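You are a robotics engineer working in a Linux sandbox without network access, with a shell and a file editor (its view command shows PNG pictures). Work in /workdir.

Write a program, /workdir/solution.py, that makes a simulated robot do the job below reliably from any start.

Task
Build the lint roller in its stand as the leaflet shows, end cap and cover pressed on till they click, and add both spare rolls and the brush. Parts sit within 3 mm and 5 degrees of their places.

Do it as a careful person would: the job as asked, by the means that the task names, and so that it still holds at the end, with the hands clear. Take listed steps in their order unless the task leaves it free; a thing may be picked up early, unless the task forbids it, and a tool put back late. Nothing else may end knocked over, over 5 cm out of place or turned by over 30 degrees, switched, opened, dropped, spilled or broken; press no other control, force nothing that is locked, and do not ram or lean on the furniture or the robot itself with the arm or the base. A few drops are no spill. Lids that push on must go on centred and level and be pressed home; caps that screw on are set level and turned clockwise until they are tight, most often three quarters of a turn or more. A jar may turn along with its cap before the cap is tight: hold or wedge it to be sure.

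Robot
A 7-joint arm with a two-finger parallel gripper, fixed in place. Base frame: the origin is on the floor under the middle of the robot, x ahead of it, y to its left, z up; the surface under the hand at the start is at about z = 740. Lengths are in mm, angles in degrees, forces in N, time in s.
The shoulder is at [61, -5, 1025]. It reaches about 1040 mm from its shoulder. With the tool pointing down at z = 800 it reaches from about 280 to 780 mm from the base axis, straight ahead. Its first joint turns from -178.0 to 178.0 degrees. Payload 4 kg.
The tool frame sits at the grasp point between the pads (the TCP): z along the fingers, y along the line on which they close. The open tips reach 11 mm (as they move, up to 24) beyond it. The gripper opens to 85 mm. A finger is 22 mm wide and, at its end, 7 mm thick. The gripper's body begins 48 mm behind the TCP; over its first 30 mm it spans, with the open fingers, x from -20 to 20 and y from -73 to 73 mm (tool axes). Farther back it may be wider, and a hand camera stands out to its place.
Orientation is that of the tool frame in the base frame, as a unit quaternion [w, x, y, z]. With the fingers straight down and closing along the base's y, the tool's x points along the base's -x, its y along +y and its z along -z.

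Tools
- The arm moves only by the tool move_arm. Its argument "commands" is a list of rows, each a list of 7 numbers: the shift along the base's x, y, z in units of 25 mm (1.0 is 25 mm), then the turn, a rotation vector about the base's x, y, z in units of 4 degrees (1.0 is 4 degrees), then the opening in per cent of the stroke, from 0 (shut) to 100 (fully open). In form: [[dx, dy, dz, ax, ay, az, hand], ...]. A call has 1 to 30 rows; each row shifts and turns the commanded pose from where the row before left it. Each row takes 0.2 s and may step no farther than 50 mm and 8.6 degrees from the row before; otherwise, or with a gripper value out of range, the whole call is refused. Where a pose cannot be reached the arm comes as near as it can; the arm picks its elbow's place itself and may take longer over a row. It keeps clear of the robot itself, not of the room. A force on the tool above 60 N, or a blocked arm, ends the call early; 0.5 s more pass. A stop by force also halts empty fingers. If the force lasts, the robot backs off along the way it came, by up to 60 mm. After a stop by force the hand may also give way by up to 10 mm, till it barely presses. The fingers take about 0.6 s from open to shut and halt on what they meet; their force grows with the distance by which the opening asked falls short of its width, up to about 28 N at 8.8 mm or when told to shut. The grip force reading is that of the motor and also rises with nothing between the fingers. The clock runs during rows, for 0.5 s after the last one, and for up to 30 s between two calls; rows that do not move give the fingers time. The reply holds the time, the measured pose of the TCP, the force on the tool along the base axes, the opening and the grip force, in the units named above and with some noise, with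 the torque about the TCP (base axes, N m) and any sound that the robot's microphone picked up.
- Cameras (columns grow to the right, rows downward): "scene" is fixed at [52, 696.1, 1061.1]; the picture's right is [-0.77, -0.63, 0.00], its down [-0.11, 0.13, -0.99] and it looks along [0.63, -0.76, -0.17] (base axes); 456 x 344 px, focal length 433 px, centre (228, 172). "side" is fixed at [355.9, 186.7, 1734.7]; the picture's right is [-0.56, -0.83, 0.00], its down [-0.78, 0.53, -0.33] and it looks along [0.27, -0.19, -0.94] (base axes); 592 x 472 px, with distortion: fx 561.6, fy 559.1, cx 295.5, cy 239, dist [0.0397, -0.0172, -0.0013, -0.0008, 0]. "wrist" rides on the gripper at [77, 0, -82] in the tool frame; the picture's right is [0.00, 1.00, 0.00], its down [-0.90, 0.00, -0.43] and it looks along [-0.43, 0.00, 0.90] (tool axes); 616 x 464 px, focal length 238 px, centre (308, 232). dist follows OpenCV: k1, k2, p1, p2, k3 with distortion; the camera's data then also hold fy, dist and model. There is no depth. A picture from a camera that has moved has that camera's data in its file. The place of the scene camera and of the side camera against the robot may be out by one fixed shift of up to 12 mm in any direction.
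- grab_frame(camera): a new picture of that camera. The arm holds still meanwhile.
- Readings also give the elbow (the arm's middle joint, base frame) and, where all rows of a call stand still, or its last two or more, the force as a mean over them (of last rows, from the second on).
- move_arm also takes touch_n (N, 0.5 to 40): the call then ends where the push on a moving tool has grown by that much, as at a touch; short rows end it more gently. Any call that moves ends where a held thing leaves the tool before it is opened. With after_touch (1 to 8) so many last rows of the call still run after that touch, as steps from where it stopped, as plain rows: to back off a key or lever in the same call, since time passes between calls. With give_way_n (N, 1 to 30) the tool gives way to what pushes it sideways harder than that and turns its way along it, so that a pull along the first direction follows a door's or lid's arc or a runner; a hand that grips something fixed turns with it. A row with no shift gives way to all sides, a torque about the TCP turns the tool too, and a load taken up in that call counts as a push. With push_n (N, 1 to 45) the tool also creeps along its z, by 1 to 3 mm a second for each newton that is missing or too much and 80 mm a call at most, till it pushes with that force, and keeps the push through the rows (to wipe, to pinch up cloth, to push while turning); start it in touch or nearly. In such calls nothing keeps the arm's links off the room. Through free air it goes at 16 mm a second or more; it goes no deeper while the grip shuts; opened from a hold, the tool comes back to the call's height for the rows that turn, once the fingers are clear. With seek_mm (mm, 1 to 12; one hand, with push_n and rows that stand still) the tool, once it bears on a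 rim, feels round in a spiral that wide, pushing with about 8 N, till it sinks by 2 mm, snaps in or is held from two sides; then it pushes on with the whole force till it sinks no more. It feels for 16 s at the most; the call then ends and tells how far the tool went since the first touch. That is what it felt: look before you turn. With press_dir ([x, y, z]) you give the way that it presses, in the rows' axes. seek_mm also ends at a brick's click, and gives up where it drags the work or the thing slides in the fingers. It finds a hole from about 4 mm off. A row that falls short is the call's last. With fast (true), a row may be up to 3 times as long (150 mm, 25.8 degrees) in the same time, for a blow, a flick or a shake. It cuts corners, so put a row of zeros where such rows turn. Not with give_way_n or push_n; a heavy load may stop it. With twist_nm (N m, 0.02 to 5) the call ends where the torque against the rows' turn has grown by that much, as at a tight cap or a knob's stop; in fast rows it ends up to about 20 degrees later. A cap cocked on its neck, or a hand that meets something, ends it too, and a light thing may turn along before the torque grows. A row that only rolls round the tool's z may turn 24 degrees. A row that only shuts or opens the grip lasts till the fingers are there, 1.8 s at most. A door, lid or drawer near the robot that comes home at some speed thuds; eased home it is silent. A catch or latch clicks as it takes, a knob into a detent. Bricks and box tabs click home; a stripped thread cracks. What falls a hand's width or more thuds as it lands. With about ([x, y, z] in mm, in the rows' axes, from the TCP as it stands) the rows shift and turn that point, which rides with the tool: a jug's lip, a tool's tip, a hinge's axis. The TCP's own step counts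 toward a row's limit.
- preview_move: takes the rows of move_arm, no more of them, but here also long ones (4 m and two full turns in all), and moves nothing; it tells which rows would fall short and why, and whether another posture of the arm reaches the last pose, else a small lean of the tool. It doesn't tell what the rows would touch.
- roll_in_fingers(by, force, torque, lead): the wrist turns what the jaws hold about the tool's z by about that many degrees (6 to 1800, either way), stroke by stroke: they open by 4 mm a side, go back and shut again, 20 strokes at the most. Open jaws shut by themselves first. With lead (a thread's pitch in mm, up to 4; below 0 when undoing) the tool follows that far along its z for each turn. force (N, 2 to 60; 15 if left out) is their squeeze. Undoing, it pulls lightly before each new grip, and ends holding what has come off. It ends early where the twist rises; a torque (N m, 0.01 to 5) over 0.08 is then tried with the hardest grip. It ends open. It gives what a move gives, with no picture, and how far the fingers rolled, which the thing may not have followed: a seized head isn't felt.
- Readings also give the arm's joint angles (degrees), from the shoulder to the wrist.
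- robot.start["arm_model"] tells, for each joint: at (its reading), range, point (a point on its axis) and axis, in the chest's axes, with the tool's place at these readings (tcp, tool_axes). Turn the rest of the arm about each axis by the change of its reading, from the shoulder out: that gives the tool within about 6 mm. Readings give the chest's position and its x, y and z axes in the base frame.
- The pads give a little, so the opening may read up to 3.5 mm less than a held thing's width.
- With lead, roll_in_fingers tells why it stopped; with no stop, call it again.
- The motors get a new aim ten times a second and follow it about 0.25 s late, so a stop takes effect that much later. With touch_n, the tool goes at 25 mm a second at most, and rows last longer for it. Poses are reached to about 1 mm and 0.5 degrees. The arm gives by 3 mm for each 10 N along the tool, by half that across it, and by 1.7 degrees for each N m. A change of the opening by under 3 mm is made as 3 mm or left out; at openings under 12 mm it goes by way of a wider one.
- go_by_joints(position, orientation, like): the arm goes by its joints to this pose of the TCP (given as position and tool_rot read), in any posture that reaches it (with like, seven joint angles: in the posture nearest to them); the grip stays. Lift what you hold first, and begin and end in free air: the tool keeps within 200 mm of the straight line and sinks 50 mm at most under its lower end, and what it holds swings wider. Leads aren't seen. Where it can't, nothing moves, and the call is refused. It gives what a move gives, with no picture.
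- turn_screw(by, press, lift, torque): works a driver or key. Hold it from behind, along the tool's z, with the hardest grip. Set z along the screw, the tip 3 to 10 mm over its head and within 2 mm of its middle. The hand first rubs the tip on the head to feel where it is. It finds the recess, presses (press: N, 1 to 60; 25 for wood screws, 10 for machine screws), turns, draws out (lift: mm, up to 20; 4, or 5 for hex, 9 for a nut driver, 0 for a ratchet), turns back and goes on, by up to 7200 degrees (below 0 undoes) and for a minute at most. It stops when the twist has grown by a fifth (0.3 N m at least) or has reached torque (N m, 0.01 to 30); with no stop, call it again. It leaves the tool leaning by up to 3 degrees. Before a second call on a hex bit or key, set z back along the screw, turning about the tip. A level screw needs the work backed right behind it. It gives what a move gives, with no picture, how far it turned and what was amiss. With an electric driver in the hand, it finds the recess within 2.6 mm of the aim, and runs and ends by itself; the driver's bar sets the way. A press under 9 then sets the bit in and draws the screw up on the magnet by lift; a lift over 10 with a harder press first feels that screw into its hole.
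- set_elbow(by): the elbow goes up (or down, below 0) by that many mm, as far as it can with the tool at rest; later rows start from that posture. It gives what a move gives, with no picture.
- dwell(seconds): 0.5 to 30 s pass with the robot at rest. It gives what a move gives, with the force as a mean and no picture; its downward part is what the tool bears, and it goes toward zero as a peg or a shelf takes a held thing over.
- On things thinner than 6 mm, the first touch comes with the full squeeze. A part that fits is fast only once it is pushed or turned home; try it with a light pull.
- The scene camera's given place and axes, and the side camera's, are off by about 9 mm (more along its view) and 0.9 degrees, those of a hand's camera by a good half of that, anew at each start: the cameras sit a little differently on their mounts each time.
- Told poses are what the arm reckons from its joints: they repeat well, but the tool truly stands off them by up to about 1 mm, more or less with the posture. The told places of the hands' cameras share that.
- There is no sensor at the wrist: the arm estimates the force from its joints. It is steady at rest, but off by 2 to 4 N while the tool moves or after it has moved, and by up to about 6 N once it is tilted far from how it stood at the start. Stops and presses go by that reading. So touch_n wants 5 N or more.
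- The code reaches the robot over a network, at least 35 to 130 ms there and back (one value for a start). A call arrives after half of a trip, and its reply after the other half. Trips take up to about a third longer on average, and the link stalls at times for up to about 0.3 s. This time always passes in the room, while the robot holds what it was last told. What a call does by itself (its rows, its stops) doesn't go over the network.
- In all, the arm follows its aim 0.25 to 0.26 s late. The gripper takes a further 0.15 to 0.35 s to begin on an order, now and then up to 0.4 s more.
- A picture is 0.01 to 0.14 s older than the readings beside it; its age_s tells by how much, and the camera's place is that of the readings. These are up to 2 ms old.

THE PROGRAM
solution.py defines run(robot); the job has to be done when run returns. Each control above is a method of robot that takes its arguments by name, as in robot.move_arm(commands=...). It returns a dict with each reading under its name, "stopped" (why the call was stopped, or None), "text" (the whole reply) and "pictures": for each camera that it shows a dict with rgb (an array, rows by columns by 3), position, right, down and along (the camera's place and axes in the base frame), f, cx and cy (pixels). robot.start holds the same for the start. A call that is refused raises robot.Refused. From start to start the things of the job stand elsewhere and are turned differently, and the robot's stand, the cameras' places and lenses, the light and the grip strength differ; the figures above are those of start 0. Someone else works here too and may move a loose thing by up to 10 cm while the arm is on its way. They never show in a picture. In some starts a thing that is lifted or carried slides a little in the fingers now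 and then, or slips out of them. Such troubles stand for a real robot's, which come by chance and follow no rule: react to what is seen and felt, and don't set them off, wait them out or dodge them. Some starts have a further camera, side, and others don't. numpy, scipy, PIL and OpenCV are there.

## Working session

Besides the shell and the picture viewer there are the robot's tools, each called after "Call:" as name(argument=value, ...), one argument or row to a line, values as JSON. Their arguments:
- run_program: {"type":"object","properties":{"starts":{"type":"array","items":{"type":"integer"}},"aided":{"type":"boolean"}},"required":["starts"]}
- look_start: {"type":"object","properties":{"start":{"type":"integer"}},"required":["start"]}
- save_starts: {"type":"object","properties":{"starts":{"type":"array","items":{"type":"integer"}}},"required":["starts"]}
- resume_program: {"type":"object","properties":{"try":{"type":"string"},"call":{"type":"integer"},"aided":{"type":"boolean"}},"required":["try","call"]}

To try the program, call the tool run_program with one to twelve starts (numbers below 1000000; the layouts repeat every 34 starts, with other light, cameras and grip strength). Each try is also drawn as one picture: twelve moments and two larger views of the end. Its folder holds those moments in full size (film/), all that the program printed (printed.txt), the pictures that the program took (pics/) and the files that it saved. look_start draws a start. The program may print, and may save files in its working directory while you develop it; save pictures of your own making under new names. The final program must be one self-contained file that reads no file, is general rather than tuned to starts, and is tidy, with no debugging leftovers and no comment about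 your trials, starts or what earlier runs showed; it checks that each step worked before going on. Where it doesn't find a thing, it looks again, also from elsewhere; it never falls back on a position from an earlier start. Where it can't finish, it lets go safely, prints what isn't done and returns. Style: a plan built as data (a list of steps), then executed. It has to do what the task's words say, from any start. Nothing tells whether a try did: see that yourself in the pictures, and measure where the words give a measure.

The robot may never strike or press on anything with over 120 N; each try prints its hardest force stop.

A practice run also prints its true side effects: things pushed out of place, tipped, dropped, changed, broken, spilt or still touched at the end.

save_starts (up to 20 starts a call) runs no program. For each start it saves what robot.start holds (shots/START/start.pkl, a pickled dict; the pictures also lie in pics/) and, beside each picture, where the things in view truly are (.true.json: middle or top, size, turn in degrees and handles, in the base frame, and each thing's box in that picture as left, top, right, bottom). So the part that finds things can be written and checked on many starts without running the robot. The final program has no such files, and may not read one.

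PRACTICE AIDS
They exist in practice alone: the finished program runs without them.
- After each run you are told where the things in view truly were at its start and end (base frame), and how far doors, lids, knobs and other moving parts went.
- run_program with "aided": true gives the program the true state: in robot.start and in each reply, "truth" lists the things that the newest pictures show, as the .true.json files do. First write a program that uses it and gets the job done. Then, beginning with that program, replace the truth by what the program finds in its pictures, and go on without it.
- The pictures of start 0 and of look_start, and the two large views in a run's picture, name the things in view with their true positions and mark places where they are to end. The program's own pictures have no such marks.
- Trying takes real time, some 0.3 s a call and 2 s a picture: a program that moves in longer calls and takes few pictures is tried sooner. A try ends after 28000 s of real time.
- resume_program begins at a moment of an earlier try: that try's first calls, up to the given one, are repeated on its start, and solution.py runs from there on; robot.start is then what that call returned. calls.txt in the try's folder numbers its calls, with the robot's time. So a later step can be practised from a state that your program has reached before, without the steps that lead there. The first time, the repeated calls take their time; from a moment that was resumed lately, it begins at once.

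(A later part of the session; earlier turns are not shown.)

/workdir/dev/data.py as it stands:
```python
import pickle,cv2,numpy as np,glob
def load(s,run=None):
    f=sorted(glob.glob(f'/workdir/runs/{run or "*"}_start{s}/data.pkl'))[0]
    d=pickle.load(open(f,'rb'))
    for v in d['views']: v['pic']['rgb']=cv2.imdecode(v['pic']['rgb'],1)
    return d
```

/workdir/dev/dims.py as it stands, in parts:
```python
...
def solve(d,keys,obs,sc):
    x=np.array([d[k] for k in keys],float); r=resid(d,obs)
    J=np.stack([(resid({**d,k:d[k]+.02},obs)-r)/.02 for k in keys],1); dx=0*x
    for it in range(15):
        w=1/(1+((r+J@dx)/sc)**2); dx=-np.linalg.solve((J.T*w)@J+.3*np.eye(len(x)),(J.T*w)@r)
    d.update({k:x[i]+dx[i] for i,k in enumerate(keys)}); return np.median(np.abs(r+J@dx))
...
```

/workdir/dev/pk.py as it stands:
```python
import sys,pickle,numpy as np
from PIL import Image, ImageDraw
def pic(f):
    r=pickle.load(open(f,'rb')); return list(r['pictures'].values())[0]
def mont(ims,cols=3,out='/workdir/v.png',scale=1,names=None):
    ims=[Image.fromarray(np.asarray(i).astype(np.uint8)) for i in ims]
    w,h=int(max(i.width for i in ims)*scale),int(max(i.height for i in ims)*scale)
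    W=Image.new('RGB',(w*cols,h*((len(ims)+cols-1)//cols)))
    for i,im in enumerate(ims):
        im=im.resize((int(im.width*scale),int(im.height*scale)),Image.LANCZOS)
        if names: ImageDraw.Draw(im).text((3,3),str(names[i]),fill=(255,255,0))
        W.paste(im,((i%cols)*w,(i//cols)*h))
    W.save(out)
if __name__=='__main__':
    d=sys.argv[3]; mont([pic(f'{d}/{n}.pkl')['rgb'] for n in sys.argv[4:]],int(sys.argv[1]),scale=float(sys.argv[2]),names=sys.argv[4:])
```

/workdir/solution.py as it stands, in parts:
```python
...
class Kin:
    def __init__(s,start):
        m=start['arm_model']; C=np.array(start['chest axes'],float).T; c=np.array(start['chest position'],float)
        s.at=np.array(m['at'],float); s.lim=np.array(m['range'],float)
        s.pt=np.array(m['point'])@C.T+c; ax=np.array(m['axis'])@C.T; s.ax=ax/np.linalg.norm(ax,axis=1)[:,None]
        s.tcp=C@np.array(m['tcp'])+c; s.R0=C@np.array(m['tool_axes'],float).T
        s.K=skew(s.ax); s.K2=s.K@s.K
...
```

View /workdir/v.png

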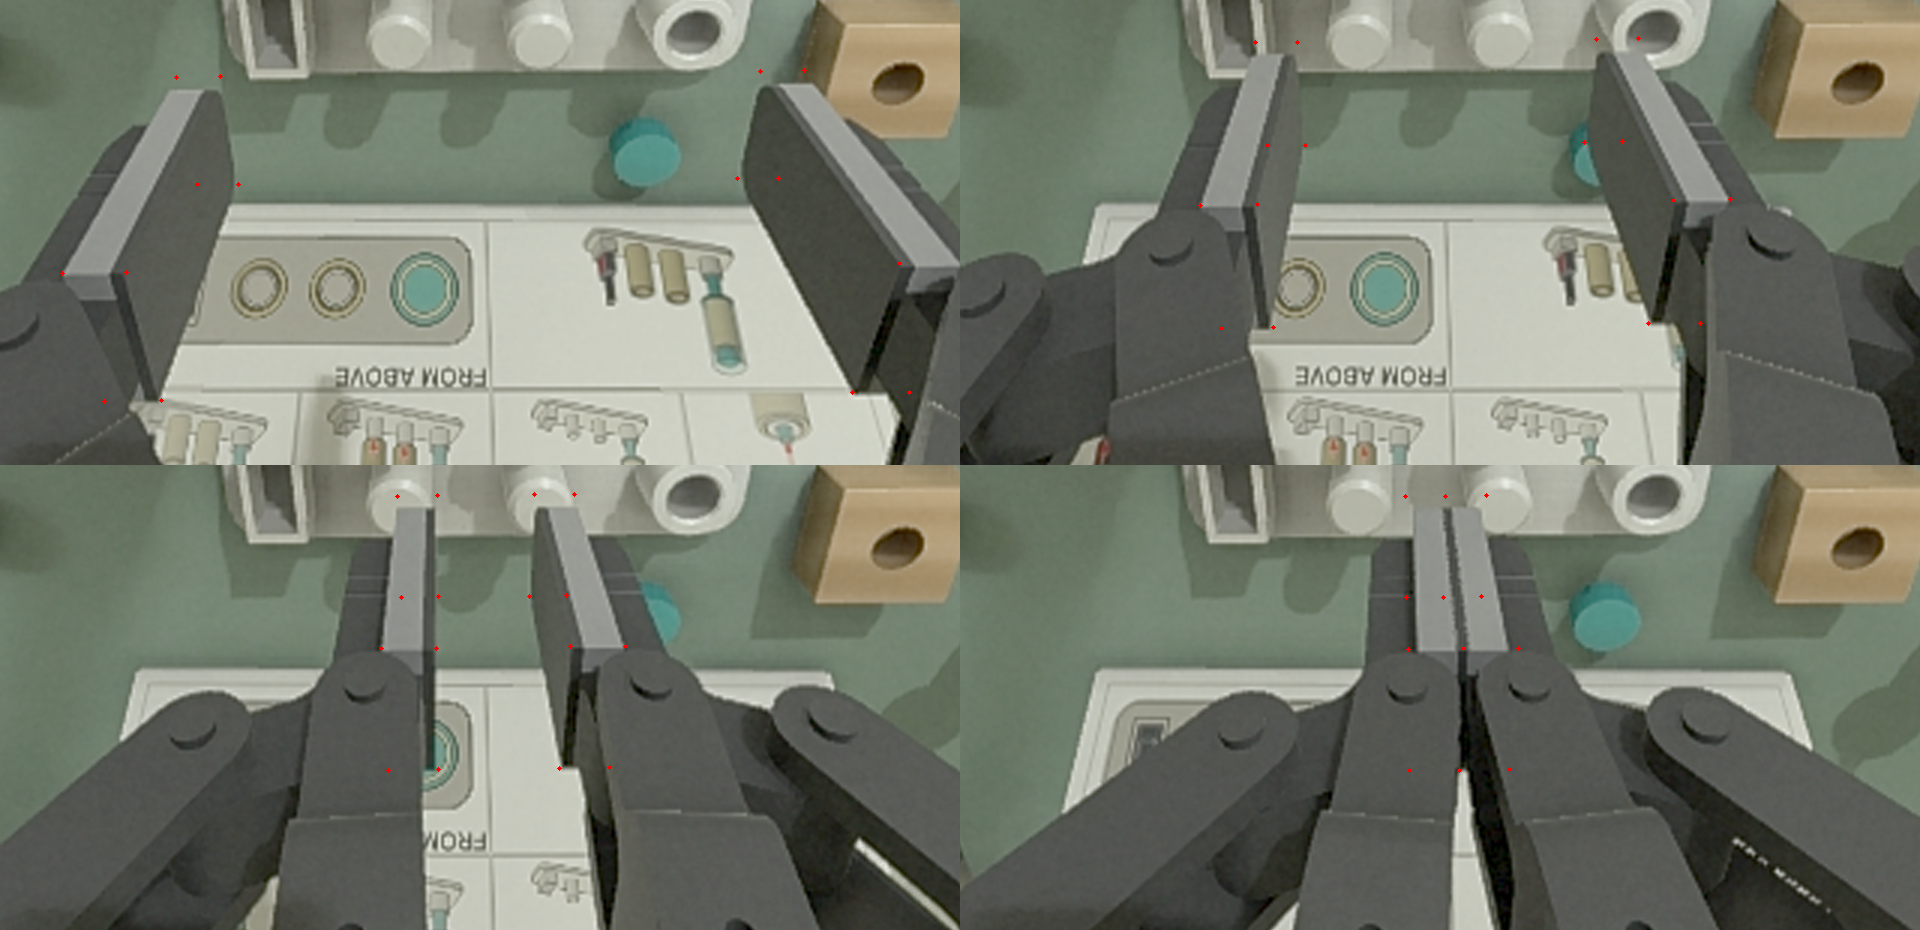

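```bash
mkdir -p /workdir/src; cd /workdir
cat > src/a_geometry.py <<'E'
from collections import namedtuple
from dataclasses import dataclass, field

import cv2
import numpy as np
from scipy import ndimage
from scipy.spatial.transform import Rotation

TABLE = 740.0
UP = np.array([0.0, 0.0, 1.0])
inv = np.linalg.inv


class Trouble(Exception):
    """A step went wrong in a way that a fresh look and another attempt may mend."""


# ---------------------------------------------------------------- poses

def pose(p=(0, 0, 0), R=np.eye(3)):
    T = np.eye(4)
    T[:3, :3], T[:3, 3] = R, p
    return T


def shift(x=0.0, y=0.0, z=0.0):
    return pose((x, y, z))


def turn(axis, degrees):
    return pose(R=Rotation.from_euler(axis, degrees, degrees=True).as_matrix())


def twist(v):
    return pose(v[:3], Rotation.from_rotvec(v[3:], degrees=True).as_matrix())


def apply(T, points):
    return np.asarray(points, float) @ T[:3, :3].T + T[:3, 3]


def moved(T, by):
    """The pose (or poses) T, shifted along the base axes."""
    T = np.array(T)
    T[..., :3, 3] += by
    return T


def rotation_between(A, B):
    """Rotation vector, in degrees and base axes, that turns pose A into pose B."""
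    return Rotation.from_matrix(B[:3, :3] @ A[:3, :3].T).as_rotvec(degrees=True)


def unit(v):
    return v / (np.linalg.norm(v, axis=-1, keepdims=True) + 1e-12)


def lean_of(T):
    """Angle between a pose's z axis and the vertical."""
    return np.degrees(np.arccos(np.clip(T[2, 2], -1, 1)))


# ---------------------------------------------------------------- shapes
# A shape is a list of prisms: rounded rectangles about (x, 0), drawn up from z0 to z1.

Prism = namedtuple('Prism', 'x half z0 z1 bore')


def tube(radius, z0, z1, bore=None, x=0.0):
    return Prism(x, (radius,) * 3, z0, z1, bore and (bore,) * 3)


def block(half, z0, z1, bore=None, x=0.0):
    return Prism(x, half, z0, z1, bore)


def flat_distance(x, y, half):
    hx, hy, corner = half
    a, b = np.abs(x) - hx + corner, np.abs(y) - hy + corner
    return np.hypot(np.maximum(a, 0), np.maximum(b, 0)) + np.minimum(np.maximum(a, b), 0) - corner


def distance_to(shape, points):
    """Signed distance from points to the shape, with its bores taken as filled."""
    best = np.inf
    for s in shape:
        a = flat_distance(points[..., 0] - s.x, points[..., 1], s.half)
        b = np.maximum(s.z0 - points[..., 2], points[..., 2] - s.z1)
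        best = np.minimum(best, np.hypot(np.maximum(a, 0), np.maximum(b, 0)) + np.minimum(np.maximum(a, b), 0))
    return best


def outline(half, spacing=3.0):
    """Points round a rounded rectangle, and the outward normals there."""
    hx, hy, corner = half
    count = 4 * int(corner * np.pi / 2 / spacing + 1.5) if corner > 1 else 0
    angle = (np.arange(count) + 0.5) * 2 * np.pi / max(count, 1)
    normals = [np.c_[np.cos(angle), np.sin(angle)]]
    points = [np.sign(normals[0]) * [hx - corner, hy - corner] + corner * normals[0]]
    for axis, (along, across) in enumerate([(hx - corner, hy), (hy - corner, hx)]):
        count = min(int(2 * along / spacing), 30)
        for side in (1, -1):
            edge = np.c_[(2 * np.arange(count) + 1 - count) / max(count, 1) * along, np.full(count, side * across)]
            points.append(np.roll(edge, axis, 1))
            normals.append(np.roll(np.tile([0.0, side], (count, 1)), axis, 1))
    return np.vstack(points), np.vstack(normals)


def contour(shape, eye):
    """Points and tangents on all the rims of a shape and on its flanks as seen from eye."""
    points, tangents = [], []
    for s in shape:
        for half in filter(None, (s.half, s.bore)):
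            P, N = outline(half)
            for z in (s.z0, s.z1):
                points.append(np.c_[P + [s.x, 0], np.full(len(P), z)])
                tangents.append(np.c_[-N[:, 1], N[:, 0], np.zeros(len(P))])
        hx, hy, corner = s.half
        e = eye[:2] - [s.x, 0]
        if flat_distance(*e, s.half) < 1:
            continue
        centres = np.array([[1, 1], [1, -1], [-1, 1], [-1, -1]]) * [hx - corner, hy - corner]
        bearing = np.arctan2(*(e - centres).T[::-1])
        spread = np.arccos(corner / np.linalg.norm(e - centres, axis=1))
        count = int((s.z1 - s.z0) / 3) + 1
        z = s.z0 + (s.z1 - s.z0) * (np.arange(count) + 0.5) / count
        for side in (1, -1):
            touch = centres + corner * np.c_[np.cos(bearing + side * spread), np.sin(bearing + side * spread)]
            ray = touch - e
            flank = touch[np.argmin(side * np.arctan2(e[1] * ray[:, 0] - e[0] * ray[:, 1], -ray @ e))]
            points.append(np.c_[np.tile(flank + [s.x, 0], (count, 1)), z])
            tangents.append(np.tile(UP, (count, 1)))
    return np.vstack(points), np.vstack(tangents)


def blocked(shape, points, eye):
    """Which of the lines of sight from eye to the points pass through the shape."""
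    ray = eye - points
    rise = np.where(np.abs(ray[:, 2]) < 1e-6, 1e-6, ray[:, 2])
    run = np.maximum((ray[:, :2] ** 2).sum(1), 1e-6)
    hit = np.zeros(len(points), bool)
    for s in shape:
        low, high = (s.z0 + 0.15 - points[:, 2]) / rise, (s.z1 - 0.15 - points[:, 2]) / rise
        nearest = (([s.x, 0] - points[:, :2]) * ray[:, :2]).sum(1) / run
        span = np.hypot(*s.half[:2]) / np.sqrt(run)
        t0 = np.maximum(np.maximum(np.minimum(low, high), nearest - span), 0)
        t1 = np.minimum(np.minimum(np.maximum(low, high), nearest + span), 1)
        k = np.flatnonzero(t1 > t0)
        t = t0[k, None] + (t1 - t0)[k, None] * np.linspace(0, 1, 12)
        x, y = points[k, :1] + t * ray[k, :1] - s.x, points[k, 1:2] + t * ray[k, 1:2]
        inside = flat_distance(x, y, s.half) < -0.15
        if s.bore:
            inside &= flat_distance(x, y, s.bore) > 0.15
        hit[k] |= inside.any(1)
    return hit


def skin(shape, spacing):
    """Points spread over the outer surface of a shape."""
    points = []
    for s in shape:
        rim = outline(s.half, spacing)[0] + [s.x, 0]
        for z in np.linspace(s.z0, s.z1, int((s.z1 - s.z0) / spacing) + 2):
            points.append(np.c_[rim, np.full(len(rim), z)])
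        points.append([[s.x, 0, s.z0], [s.x, 0, s.z1]])
    return np.vstack(points)


# ---------------------------------------------------------------- the kit
# Every part has its origin in the middle of its lower end, and z up, as it stands when built in.

SHAPES = {
    'stand': [block((135, 42, 20.5), 0, 12), tube(20, 12, 44.5, 12.2, x=-95), tube(15, 12, 51, x=-22),
              tube(15, 12, 51, x=43), block((14.7, 27.7, 0.5), 12, 37.5, (10.5, 22.5, 0.3), x=104.3)],
    'handle': [tube(11.2, 0.3, 73.3), tube(27.8, 73.3, 77.7), tube(5.9, 77.7, 169)],
    'spool': [tube(15, 0.3, 81.3, 6.2)],
    'roll': [tube(22.9, 0.3, 79.3, 15.5)],
    'cap': [tube(18.8, 0.3, 15.4)],
    'cover': [tube(27.3, 0, 105.6)],
    'brush': [block((10, 22, 3), 0, 59.3), block((7.2, 10.8, 4), 59.3, 108.5)],
}


@dataclass(eq=False)
class Thing:
    kind: str
    T: np.ndarray

    @property
    def shape(self):
        return SHAPES[self.kind]

    @property
    def length(self):
        return max(s.z1 for s in self.shape)

    @property
    def middle(self):
        return apply(self.T, UP * self.length / 2)


# ---------------------------------------------------------------- the hand

STROKE = 85.0


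def finger_tip(opening):
    """How far the finger tips reach beyond the TCP."""
    return np.sqrt(57.5 ** 2 - (opening / 2 - 5.7) ** 2) - 33.0


def finger_balls(opening):
    """Balls (x, y, z, radius in tool axes) round the pads and round the links behind them."""
    tip, inner = finger_tip(opening), opening / 2
    knuckle = np.array([inner + 7.5, tip - 44.5])
    heel = knuckle + [18, -6.5]
    crank = np.array([55.2, -63.5]) + np.array([6.9, -23.8]) * opening / STROKE
    pads = [(x, inner + 3.8, tip - 3.8 - 7.5 * k, 3.8) for x in (-7.3, 0, 7.3) for k in range(5)]
    links = [(x, inner + 9.5, tip - z, 5) for x in (-3, 3) for z in (12, 20, 28)]
    for t in np.linspace(0, 1, 6):
        links += [(x, *(knuckle + t * ([13.2, -77.5] - knuckle)), 6.5) for x in (-13, 0, 13)]
        links += [(x, *(heel + t * (crank - heel)), 7.5) for x in (-7, 7)]
    links += [(x, *(knuckle + heel) / 2, 7) for x in (-7, 7)]
    return [np.vstack([balls, np.array(balls) * [1, -1, 1, 1]]) for balls in (pads, links)]


PALM_BALLS = np.array([(x, y, -64, 14) for x in (-6, 6) for y in (-14, 0, 14)]
                      + [(0, y, -88, 22) for y in (-28, 0, 28)], float)
WRIST_BALLS = np.array([(0, 0, -z, 40) for z in (120, 145, 170, 195)] + [(0, 0, -z, 48) for z in (225, 255, 285, 315)]
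                       + [(-40, y, z, 15) for y in (-6, 6) for z in (-95, -118)]
                       + [(82, 0, -100, 26), (55, 0, -115, 15)] + [(58, y, -150, 28) for y in (-22, 0, 22)], float)


def hand_balls(opening):
    return np.vstack([*finger_balls(opening), PALM_BALLS, WRIST_BALLS])
E
cat > src/b_pictures.py <<'E'


# ---------------------------------------------------------------- pictures

class Lens:
    """The hand camera's mount: where it is said to sit on the tool, and how far off that is."""

    def __init__(self, tool, picture):
        self.mount = inv(tool) @ told_pose(picture)
        self.error = np.eye(4)


def told_pose(picture):
    axes = np.stack([picture['right'], picture['down'], picture['along']], 1)
    return pose(picture['position'], Rotation.from_matrix(axes).as_matrix())


class View:
    """One picture of the hand camera."""

    def __init__(self, picture, lens, opening):
        self.lens, self.opening, self.told = lens, opening, told_pose(picture)
        self.tool = self.told @ inv(lens.mount)
        self.focal = np.array([picture['f'], picture.get('fy', picture['f'])])
        self.centre = np.array([picture['cx'], picture['cy']]) - 0.5
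        self.rgb = np.asarray(picture['rgb'])
        if 'dist' in picture:
            K = np.array([[self.focal[0], 0, self.centre[0]], [0, self.focal[1], self.centre[1]], [0, 0, 1]])
            self.rgb = cv2.undistort(self.rgb, K, np.asarray(picture['dist'], float))
        logs = np.log(self.rgb.astype(np.float32) + 15)
        grey = logs.mean(2, keepdims=True)
        self.contrast = cv2.GaussianBlur(grey + 1.5 * (logs - grey), (0, 0), 0.6)
        self.mask_hand()

    @property
    def T(self):
        return self.told @ self.lens.error

    @property
    def eye(self):
        return self.T[:3, 3]

    def project(self, points):
        local = apply(inv(self.T), points)
        return local[..., :2] / np.maximum(local[..., 2:], 1) * self.focal + self.centre

    def mask_hand(self):
        """Marks the pixels that show the room, not the hand."""
        self.room = np.zeros(self.rgb.shape[:2], np.uint8)
        self.room[4:-4, 4:-4] = 1
        pads, links = finger_balls(self.opening)
        cube = np.array([(x, y, z) for x in (-1, 1) for y in (-1, 1) for z in (-1, 1)])
        body = np.vstack([links, PALM_BALLS, WRIST_BALLS[:1]])
        groups = [pads[pads[:, 1] * side > 0] for side in (1, -1)] + [ball[None] for ball in body]
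        for balls in groups:
            corners = (balls[:, None, :3] + cube * (balls[:, None, 3:] + 1)).reshape(-1, 3)
            pixels = np.clip(self.project(apply(self.tool, corners)), -3000, 3000)
            cv2.fillConvexPoly(self.room, cv2.convexHull(pixels.astype(np.int32)), 0)

    def sample(self, image, pixels):
        """Values of an image at pixels (any array of them); zero outside the picture."""
        grid = np.reshape(pixels, (len(pixels), -1, 2)).astype(np.float32)
        values = cv2.remap(image, grid, None, cv2.INTER_LINEAR)
        return values.reshape(pixels.shape[:-1] + image.shape[2:])

    def shows(self, points):
        return self.sample(self.room, self.project(points)) > 0

    def edge_strength(self, pixels, normals, reach):
        """Contrast across each contour point, every half pixel out to reach on both sides."""
        steps = np.arange(-reach - 1, reach + 1.01, 0.5)
        across = pixels[:, None] + steps[:, None] * normals[:, None]
        along = (normals[:, ::-1] * [1, -1])[:, None]
        profile = sum(self.sample(self.contrast, across + k * along) for k in (-1, 0, 1)) / 3
        return steps[1:-1], np.linalg.norm(profile[:, 2:] - profile[:, :-2], axis=2)

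    def nearest_edges(self, pixels, normals, reach):
        """Offset along the normal and strength of the likeliest edge near each contour point."""
        steps, g = self.edge_strength(pixels, normals, reach)
        peaks = (g[:, 1:-1] >= g[:, :-2]) & (g[:, 1:-1] > g[:, 2:])
        at = np.argmax(peaks * np.sqrt(g[:, 1:-1]) * np.exp(-(steps[1:-1] / reach) ** 2), 1)
        rows = np.arange(len(g))
        a, b, c = (g[rows, at + k] for k in range(3))
        found = peaks[rows, at]
        return (steps[at + 1] + 0.25 * (a - c) / np.minimum(a - 2 * b + c, -1e-9)) * found, b * found

    def trace(self, points, tangents):
        """Pixels and picture normals of contour points."""
        pixels = self.project(points)
        along = unit(self.project(points + 0.1 * tangents) - pixels)
        return pixels, along[:, ::-1] * [1, -1]

    def in_sight(self, points, things):
        """Which points neither the hand nor any of the opaque things hides."""
        seen = self.shows(points)
        for thing in things:
            if thing.kind != 'cover' and seen.any():
                local = inv(thing.T)
                seen[seen] = ~blocked(thing.shape, apply(local, points[seen]), apply(local, self.eye))
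        return seen

    def contour_of(self, thing, others=()):
        """The points and tangents of a thing's contour that this picture can show."""
        P, tangents = contour(thing.shape, apply(inv(thing.T), self.eye))
        points = apply(thing.T, P)
        seen = self.in_sight(points, [thing, *(t for t in others if t is not thing)])
        return points[seen], tangents[seen] @ thing.T[:3, :3].T

    def misfit(self, points, tangents, reach):
        """For contour points: pixels to the edge, weights, and pixels gained per mm of shift."""
        pixels, normals = self.trace(points, tangents)
        offset, strength = self.nearest_edges(pixels, normals, reach)
        local = apply(inv(self.T), points)
        gain = normals * self.focal / local[:, 2:]
        gain = np.c_[gain, -(gain * local[:, :2]).sum(1) / local[:, 2]]
        return offset, np.clip((strength - 0.015) / 0.06, 0, 1), gain @ self.T[:3, :3].T


def twist_gain(gain, points, pivot):
    """Pixels gained per mm of shift and per degree of turn about pivot."""
    return np.c_[gain, np.radians(np.cross(points - pivot, gain))]


def robust_step(J, offset, weight, scale, stiffness, pull):
    """Least squares step that heeds outliers little; stiffness draws the step toward pull."""
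    step = np.zeros(J.shape[1])
    for _ in range(6):
        w = weight / (1 + ((offset - J @ step) / scale) ** 2)
        step = np.linalg.solve((J.T * w) @ J + np.diag(stiffness), (J.T * w) @ offset + stiffness * pull)
    return step
E
cat > dev/build.py <<'E'
import glob,sys
def source(upto='z'):
    return ''.join(open(f).read() for f in sorted(glob.glob('/workdir/src/*.py')) if f.split('/')[-1][0]<=upto)
if __name__=='__main__':
    s=source()
    for f in sys.argv[1:]: s+='\n\n'+open(f).read()
    open('/workdir/solution.py','w').write(s); compile(s,'solution.py','exec')
E
cat > dev/lib.py <<'E'
import sys,pickle,time,types; sys.path.insert(0,'/workdir/dev')
import build
exec(compile(build.source(),'sol','exec'))
from data import load
from pk import mont,pic
np.set_printoptions(precision=2,suppress=True,linewidth=170)
NAMES={'roller stand':'stand','roller handle':'handle','spool':'spool','sticky roll':'roll','end cap':'cap','roller cover':'cover','clothes brush':'brush'}
def true_things(truth):
    out=[]
    for t in truth:
        if t['name'] not in NAMES: continue
        k=NAMES[t['name']]; c=t['centre']
        if any(o.kind==k and np.linalg.norm(o.middle-c)<20 for o in out): continue
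        if k=='cover': T=shift(c[0],c[1],767.3)@turn('z',t['yaw'])@turn('y',90)@shift(z=-52.8)
        else: T=shift(c[0],c[1],740)@turn('z',t['yaw'])
        out.append(Thing(k,T))
    return out
def tool_pose(st):
    q=st['tool_rot']; return pose(st['position'],Rotation.from_quat([*q[1:],q[0]]).as_matrix())
def views_of(s):
    d=load(s); st=pickle.load(open(f'/workdir/shots/{s}/start.pkl','rb'))
    lens=Lens(tool_pose(st),st['pictures']['wrist'])
    V=[]
    for v in d['views']:
        V.append(View(v['pic'],lens,v['state']['opening'])); V[-1].name=v['name']
    return d,lens,V
def overlay(v,things,z=1,gamma=1,mask=False,col=(255,0,0)):
    im=(255*(v.rgb/255.)**gamma).astype(np.uint8)
    if mask: im[v.room==0]=im[v.room==0]//2+np.array([0,0,90],np.uint8)
    im=cv2.resize(im,None,fx=z,fy=z,interpolation=cv2.INTER_CUBIC)
    for t in things:
        P,_=v.contour_of(t,things)
        for u in (v.project(P)+.5)*z:
            if z>=2: cv2.circle(im,(int(u[0]),int(u[1])),1,col,-1)
            else: im[int(u[1]),int(u[0])]=col
    return im
E
cat > dev/ba.py <<'E'
from lib import *
def ba(V,lens,things,reaches=(10,8,6,4,3,2,2)):
    n=len(things)
    for it,reach in enumerate(reaches):
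        Js,os,ws=[],[],[]
        for v in V:
            for i,t in enumerate(things):
                P,Tn=v.contour_of(t,things)
                if len(P)<10: continue
                o,w,g=v.misfit(P,Tn,reach); J=np.zeros((len(P),7+3*n))
                c=-twist_gain(g,P,v.eye); J[:,:3]=c[:,:3]@v.T[:3,:3]; J[:,3:6]=c[:,3:]@v.T[:3,:3]
                k=twist_gain(g,P,t.middle); J[:,6]=k[:,2]; J[:,7+3*i:10+3*i]=k[:,[0,1,5]]
                Js.append(J); os.append(o); ws.append(w)
        J,o,w=np.vstack(Js),np.concatenate(os),np.concatenate(ws)
        st=np.r_[np.full(6,.1),np.full(1+3*n,1e5 if it<3 else 1)]
        x=robust_step(J,o,w,max(reach/5,.4),st,0*st); lens.error=lens.error@twist(x[:6])
        for i,t in enumerate(things):
            m=t.middle; t.T=shift(*m)@twist([x[7+3*i],x[8+3*i],x[6],0,0,x[9+3*i]])@shift(*-m)@t.T
        for v in V: v.mask_hand()
    return np.median(np.abs(o[w>0]))
if __name__=='__main__':
    out={}
    for s in map(int,sys.argv[1:]):
        d,lens,V=views_of(s); th=true_things(d['truth']); m0=np.array([t.middle for t in th]); t0=time.time()
        r=ba(V,lens,th); dm=np.array([t.middle for t in th])-m0
        print(s,len(th),'%.2f'%r,lens.mount[:3,3],lens.error[:3,3],Rotation.from_matrix(lens.error[:3,:3]).as_rotvec(degrees=True),dm.mean(0),dm.std(0),'%.1fs'%(time.time()-t0))
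        pickle.dump((lens.error,[(t.kind,t.T) for t in th]),open(f'/workdir/dev/ba{s}.pkl','wb'))
    mont([overlay(v,th,mask=True,gamma=.7) for v in (V[2],V[3],V[7])],3)
E
cd dev; python3 ba.py 0 1 2 3 4 5 6 7 8 9 10 11
```

```text
0 9 0.31 [ 75.84  -1.4  -81.15] [-2.06  2.81 -3.96] [ 0.35  0.05 -0.16] [ 0.96 -2.32  0.47] [0.34 0.27 0.  ] 2.4s
1 9 0.28 [ 76.3   1.6 -80.7] [-1.05  0.94 -2.48] [ 0.1  -0.23  0.27] [ 0.51  1.55 -1.11] [0.27 0.45 0.  ] 2.3s
2 9 0.26 [ 76.2   1.2 -81. ] [-0.57 -0.21  8.16] [ 0.63 -0.09 -0.36] [ 0.3   1.31 -1.3 ] [0.19 0.29 0.  ] 2.2s
3 9 0.33 [ 75.9  -0.5 -81.3] [-5.29 -2.85  3.93] [-0.03  0.26 -0.11] [ 1.24 -0.03 -0.7 ] [0.42 0.19 0.  ] 2.4s
4 9 0.38 [ 78.    -0.04 -80.9 ] [ 1.3  -0.64  4.09] [ 0.52  0.12 -0.39] [-1.83  0.03 -0.88] [0.23 0.21 0.  ] 2.4s
5 9 0.32 [ 75.5   -0.85 -81.1 ] [-4.03  1.39  3.15] [ 0.02 -0.15 -0.8 ] [ 1.71 -1.44 -0.63] [0.34 0.3  0.  ] 2.4s
6 9 0.42 [ 75.8  -1.  -80.9] [ 0.25 -0.16  5.03] [0.36 0.49 0.01] [ 1.51 -1.27 -0.22] [0.38 0.34 0.  ] 2.4s
7 9 0.26 [ 76.9  -1.5 -80.9] [-1.41  0.71 15.38] [ 0.47 -0.28 -0.32] [-0.1  -1.1  -0.56] [0.31 0.26 0.  ] 2.4s
8 9 0.29 [ 75.1    0.47 -80.8 ] [ -1.12  -4.32 -10.63] [-0.68 -0.07  0.04] [3.49 1.28 0.07] [0.47 0.5  0.  ] 2.2s
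9 9 0.29 [ 77.53   1.66 -81.16] [-7.24  1.63 -0.26] [0.22 0.13 0.56] [0.37 1.54 0.31] [0.29 0.26 0.  ] 2.5s
10 9 0.32 [ 76.86  -1.15 -81.15] [ 2.01 -0.16  2.98] [-0.02 -0.02  0.15] [ 0.34 -0.67 -0.34] [0.38 0.39 0.  ] 2.4s
11 9 0.31 [ 78.04  -0.34 -81.06] [-0.37 -0.29  0.62] [-0.31 -0.25  0.  ] [-0.63 -0.63 -0.91] [0.17 0.31 0.  ] 2.4s
```

View /workdir/v.png

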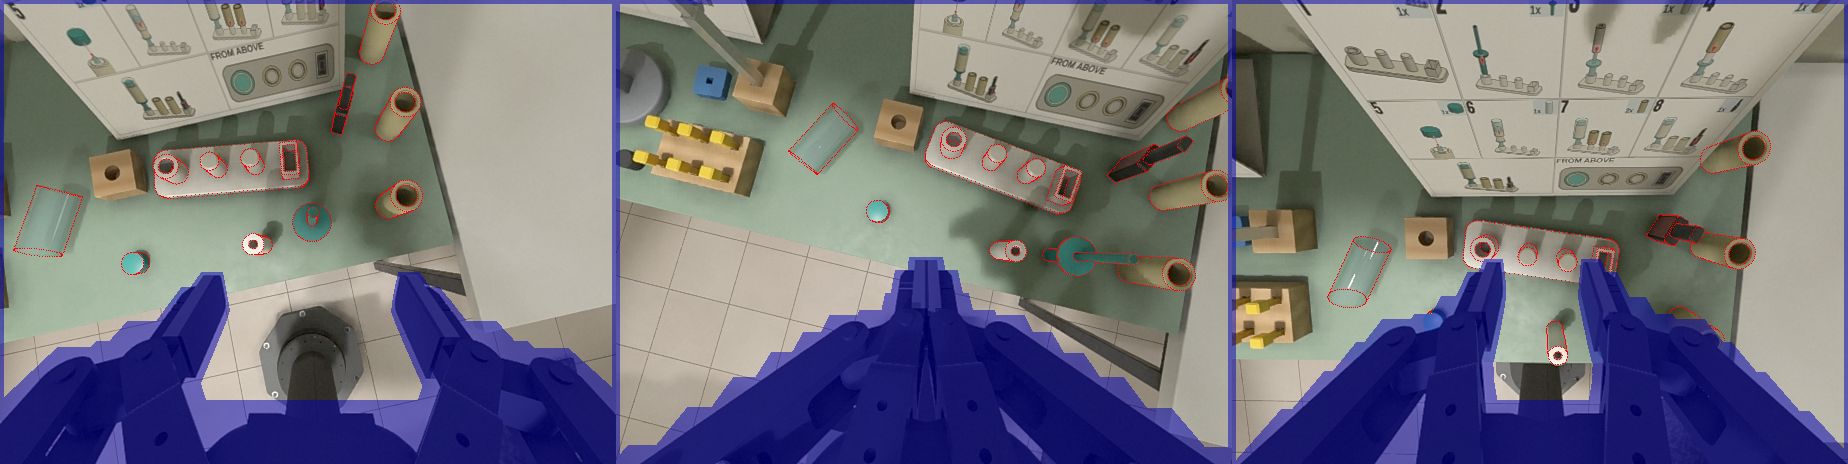

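```bash
cd /workdir/dev; python3 - <<'E'
from lib import *
for s in range(12):
    d,lens,V=views_of(s); st=pickle.load(open(f'/workdir/shots/{s}/start.pkl','rb'))
    Ts=[tool_pose(v['state']) for v in d['views']]+[tool_pose(st)]; Cs=[v.told for v in V]+[told_pose(st['pictures']['wrist'])]
    A=np.vstack([np.c_[T[:3,:3],np.eye(3)] for T in Ts]); b=np.concatenate([C[:3,3]-T[:3,3] for T,C in zip(Ts,Cs)])
    x=np.linalg.lstsq(A,b,rcond=None)[0]; r=(b-A@x).reshape(-1,3)
    rv=np.array([Rotation.from_matrix((inv(T)@C@inv(lens.mount))[:3,:3]).as_rotvec(degrees=True) for T,C in zip(Ts,Cs)])
    print(s,x,r.std(0),r[-1],rv.mean(0),rv.std(0))
    if s==0: print(np.c_[r,rv,[T[:3,3] for T in Ts]])
E
```

```text
0 [ 76.84   0.13 -81.65   0.93  -1.57  -0.66] [0.22 0.25 0.21] [0.08 0.04 0.17] [ 0.09 -0.06 -0.03] [0.09 0.06 0.07]
[[  -0.19    0.37   -0.08    0.05    0.03   -0.04  446.   -188.7  1250.1 ]
 [  -0.12   -0.27    0.16    0.08   -0.13    0.06  391.   -259.5  1049.9 ]
 [   0.11   -0.28   -0.25    0.13   -0.08   -0.01  470.8   -86.9  1050.  ]
 [  -0.28   -0.18   -0.4     0.38   -0.21   -0.17  467.5   101.7  1050.2 ]
 [   0.43    0.08    0.35    0.03   -0.11    0.03  381.7   269.9  1049.9 ]
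 [   0.1    -0.23    0.14    0.12   -0.07   -0.09  563.8   326.5  1059.6 ]
 [   0.32   -0.25   -0.08    0.15   -0.15   -0.    672.1   186.4  1060.1 ]
 [   0.05    0.13    0.12    0.03   -0.03   -0.08  699.4    11.6  1059.8 ]
 [   0.19    0.07   -0.22    0.01   -0.03   -0.09  677.5  -166.5  1060.  ]
 [  -0.02   -0.29    0.11    0.13   -0.05    0.07  574.3  -309.2  1060.  ]
 [   0.11    0.08   -0.09    0.03   -0.05    0.06  524.2  -152.2   951.9 ]
 [  -0.25   -0.13    0.25    0.09   -0.01   -0.01  656.9    56.9   945.2 ]
 [  -0.11    0.53    0.07    0.06   -0.05    0.03  569.9   188.2   953.6 ]
 [  -0.43    0.33   -0.23    0.03   -0.01   -0.13  646.1   216.5   950.1 ]
 [   0.08    0.04    0.17    0.      0.      0.    424.4  -178.   1061.3 ]]
1 [ 76.9   -0.07 -81.79   0.69   1.61  -0.8 ] [0.23 0.18 0.13] [-0.09  0.06 -0.3 ] [ 0.02 -0.03  0.02] [0.07 0.05 0.05]
2 [ 76.94   0.05 -81.23   0.65   1.28  -0.31] [0.24 0.27 0.19] [ 0.09 -0.13  0.08] [ 0.01 -0.14  0.06] [0.07 0.08 0.05]
3 [ 77.01   0.07 -81.94   1.14  -0.38  -0.78] [0.17 0.18 0.24] [-0.03 -0.19  0.15] [0.05 0.06 0.07] [0.06 0.07 0.03]
4 [ 77.01  -0.07 -81.68  -1.16   0.12  -0.55] [0.13 0.23 0.23] [ 0.17 -0.09 -0.23] [-0.06 -0.02  0.01] [0.05 0.04 0.03]
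5 [ 76.82   0.04 -81.37   1.43  -1.05  -0.32] [0.17 0.18 0.13] [-0.11  0.16  0.05] [-0.04  0.18 -0.06] [0.04 0.06 0.05]
6 [ 76.91   0.06 -81.63   1.48  -1.02  -0.66] [0.19 0.23 0.12] [-0.38 -0.04 -0.07] [-0.09  0.05 -0.02] [0.05 0.05 0.05]
7 [ 77.01  -0.1  -81.4    0.2   -1.56  -0.5 ] [0.12 0.13 0.2 ] [-0.1   0.16 -0.  ] [-0.01 -0.06  0.01] [0.04 0.05 0.04]
8 [ 76.87   0.04 -81.27   1.69   0.4   -0.31] [0.24 0.17 0.2 ] [ 0.07  0.04 -0.16] [-0.01  0.1  -0.1 ] [0.06 0.05 0.06]
9 [ 76.78  -0.   -81.22  -0.65   1.48  -0.19] [0.16 0.21 0.16] [-0.1   0.18  0.12] [ 0.03  0.08 -0.05] [0.06 0.04 0.05]
10 [ 76.97   0.05 -81.28   0.2   -1.11  -0.29] [0.15 0.1  0.21] [-0.09 -0.08  0.16] [-0.04  0.16 -0.02] [0.07 0.08 0.05]
11 [ 76.86   0.05 -81.8   -1.22  -0.37  -0.75] [0.19 0.22 0.17] [ 0.05 -0.01  0.01] [-0.   -0.03  0.04] [0.06 0.04 0.05]
```

```bash
cd /workdir; python3 - <<'E'
s=open('src/b_pictures.py').read()
a=s.index('class Lens:'); b=s.index('def told_pose')
s=s[:a]+'''class Lens:
    """The hand camera's mount: where it is said to sit on the tool, and how far off that is."""

    def __init__(self):
        self.pairs = []
        self.mount, self.bias, self.error = np.eye(4), np.zeros(3), np.eye(4)

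    def note(self, tool, picture):
        """Learns the told mount, and the fixed shift of told camera places against the arm's readings."""
        self.pairs.append((tool, told_pose(picture)))
        A = np.vstack([np.c_[T[:3, :3], np.eye(3)] for T, _ in self.pairs] + [np.c_[np.zeros((3, 3)), 0.1 * np.eye(3)]])
        b = np.concatenate([C[:3, 3] - T[:3, 3] for T, C in self.pairs] + [np.zeros(3)])
        x = np.linalg.lstsq(A, b, rcond=None)[0]
        turned = Rotation.from_matrix([T[:3, :3].T @ C[:3, :3] for T, C in self.pairs]).mean()
        self.mount, self.bias = pose(x[:3], turned.as_matrix()), x[3:]


'''+s[b:]
s=s.replace('''        self.tool = self.told @ inv(lens.mount)
''','')
s=s.replace('''    @property
    def T(self):
        return self.told @ self.lens.error
''','''    @property
    def T(self):
        return moved(self.told, -self.lens.bias) @ self.lens.error

    @property
    def tool(self):
        return moved(self.told, -self.lens.bias) @ inv(self.lens.mount)
''')
open('src/b_pictures.py','w').write(s)
s=open('dev/lib.py').read()
s=s.replace("""    lens=Lens(tool_pose(st),st['pictures']['wrist'])
""","""    lens=Lens(); lens.note(tool_pose(st),st['pictures']['wrist'])
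    for v in d['views']: lens.note(tool_pose(v['state']),v['pic'])
""")
open('dev/lib.py','w').write(s)
E
cd dev; python3 ba.py 0 1 2 3 4 5 6 7 8 9 10 11 | cut -c1-150; cat > pads.py <<'E'
from lib import *
import copy
ims=[]
def pad_points(p):
    hx,tip,th,c,inn=p; P=[];Tn=[];ids=[]
    for sg in (1,-1):
        y0,y1=sg*(42.5+inn),sg*(42.5+th)
        for z in np.linspace(tip-33,tip-c-1,14):
            P+=[(-hx,y0,z)];Tn+=[(0,0,1)];ids+=[0]
            P+=[(hx,y1,z)];Tn+=[(0,0,1)];ids+=[1]
        for x in np.linspace(-hx+c,hx-c,8): P+=[(x,y0,tip)];Tn+=[(1,0,0)];ids+=[2]
        a=np.radians(40)
        for y in np.linspace(.2,.8,6): P+=[(hx-c+c*np.sin(a),y0+(y1-y0)*y,tip-c+c*np.cos(a))];Tn+=[(0,1,0)];ids+=[3]
    return np.array(P,float),np.array(Tn,float),np.array(ids)
data=[]
for s in range(12):
    d,lens,V=views_of(s); lens.error=pickle.load(open(f'ba{s}.pkl','rb'))[0]
    V=[v for v in V if v.opening>84]; v=copy.copy(V[0]); v.contrast=np.median([u.contrast for u in V],0).astype(np.float32); v.rgb=np.median([u.rgb for u in V],0).astype(np.uint8); data.append(v)
p=np.array([11,10,7.5,3,0.]); off=np.zeros((12,3))
for reach in (5,4,3,2,2,2):
    Js,os,ws=[],[],[]
    for i,v in enumerate(data):
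        P,Tn,ids=pad_points(p); W=apply(v.tool,P+off[i]); o,w,g=v.misfit(W,Tn@v.tool[:3,:3].T,reach); g=g@v.tool[:3,:3]
        J=np.zeros((len(P),5+36))
        for k in range(5): q=p.copy(); q[k]+=.01; J[:,k]=((pad_points(q)[0]-P)/.01*g).sum(1)
        J[:,5+3*i:8+3*i]=g; Js.append(J); os.append(o); ws.append(w)
    st=np.r_[np.full(5,.01),np.full(36,2.)]
    x=robust_step(np.vstack(Js),np.concatenate(os),np.concatenate(ws),.5,st,np.r_[np.zeros(5),-off.ravel()]); p+=x[:5]; off+=x[5:].reshape(12,3)
print(p); print(off.T); O=np.array(os); print([(O[:,ids==k].mean().round(2),O[:,ids==k].std().round(2)) for k in range(4)])
for i in (0,4,7,8):
    v=data[i]; im=cv2.resize((255*(v.rgb/255.)**.6).astype(np.uint8),None,fx=3,fy=3,interpolation=cv2.INTER_CUBIC)
    for u in (v.project(apply(v.tool,pad_points(p)[0]+off[i]))+.5)*3: cv2.circle(im,(int(u[0]),int(u[1])),1,(255,0,0),-1)
    ims.append(im[3*255:3*395,3*150:3*470])
mont(ims,2)
E
python3 pads.py
```

```text
0 9 0.31 [ 76.84   0.13 -81.63] [-2.06  2.79 -3.95] [ 0.35  0.05 -0.16] [ 0.03 -0.76  1.11] [0.34 0.27 0.  ] 2.4s
1 9 0.28 [ 76.9   -0.07 -81.78] [-1.04  0.93 -2.47] [ 0.1  -0.23  0.27] [-0.19 -0.07 -0.34] [0.27 0.45 0.  ] 2.3s
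2 9 0.26 [ 76.94   0.05 -81.22] [-0.56 -0.2   8.16] [ 0.63 -0.09 -0.36] [-0.35  0.03 -1.  ] [0.2  0.29 0.  ] 2.3s
3 9 0.33 [ 77.01   0.07 -81.93] [-5.29 -2.86  3.93] [-0.03  0.26 -0.11] [0.1  0.35 0.06] [0.42 0.19 0.  ] 2.4s
4 9 0.38 [ 77.01  -0.07 -81.67] [ 1.3  -0.64  4.09] [ 0.52  0.12 -0.39] [-0.67 -0.1  -0.34] [0.22 0.21 0.  ] 2.5s
5 9 0.32 [ 76.82   0.05 -81.36] [-4.03  1.39  3.16] [ 0.02 -0.15 -0.8 ] [ 0.28 -0.38 -0.32] [0.34 0.3  0.  ] 2.4s
6 9 0.42 [ 76.9    0.07 -81.61] [ 0.25 -0.16  4.99] [0.36 0.48 0.01] [ 0.01 -0.23  0.48] [0.38 0.34 0.  ] 2.3s
7 9 0.26 [ 77.01  -0.1  -81.4 ] [-1.4   0.69 15.4 ] [ 0.47 -0.28 -0.32] [-0.29  0.45 -0.09] [0.31 0.26 0.  ] 2.3s
8 9 0.29 [ 76.87   0.04 -81.26] [ -1.12  -4.32 -10.66] [-0.68 -0.07  0.04] [1.8  0.89 0.4 ] [0.48 0.5  0.  ] 2.2s
9 9 0.29 [ 76.78  -0.01 -81.22] [-7.24  1.63 -0.27] [0.22 0.13 0.56] [1.02 0.06 0.5 ] [0.29 0.26 0.  ] 2.3s
10 9 0.32 [ 76.97   0.05 -81.27] [ 2.01 -0.16  2.98] [-0.02 -0.02  0.15] [ 0.14  0.44 -0.05] [0.38 0.39 0.  ] 2.1s
11 9 0.31 [ 76.86   0.05 -81.79] [-0.37 -0.29  0.62] [-0.31 -0.25  0.  ] [ 0.59 -0.25 -0.18] [0.17 0.31 0.  ] 2.3s
[11.06 11.77  6.93  5.35  0.44]
[[-0.59 -0.26 -0.78  0.21 -0.45  0.24  0.23 -0.32  1.04  0.07  0.06  0.41]
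 [ 0.3  -0.34 -0.02 -0.39 -0.02  0.05  0.26 -0.17  0.47  0.17 -0.14 -0.03]
 [-0.84  0.44  0.83 -0.44  0.28  0.22 -1.15 -0.06 -0.19  0.47  0.02  0.41]]
[(np.float64(0.03), np.float64(0.16)), (np.float64(-0.05), np.float64(0.4)), (np.float64(-0.01), np.float64(0.11)), (np.float64(-0.01), np.float64(0.28))]
```

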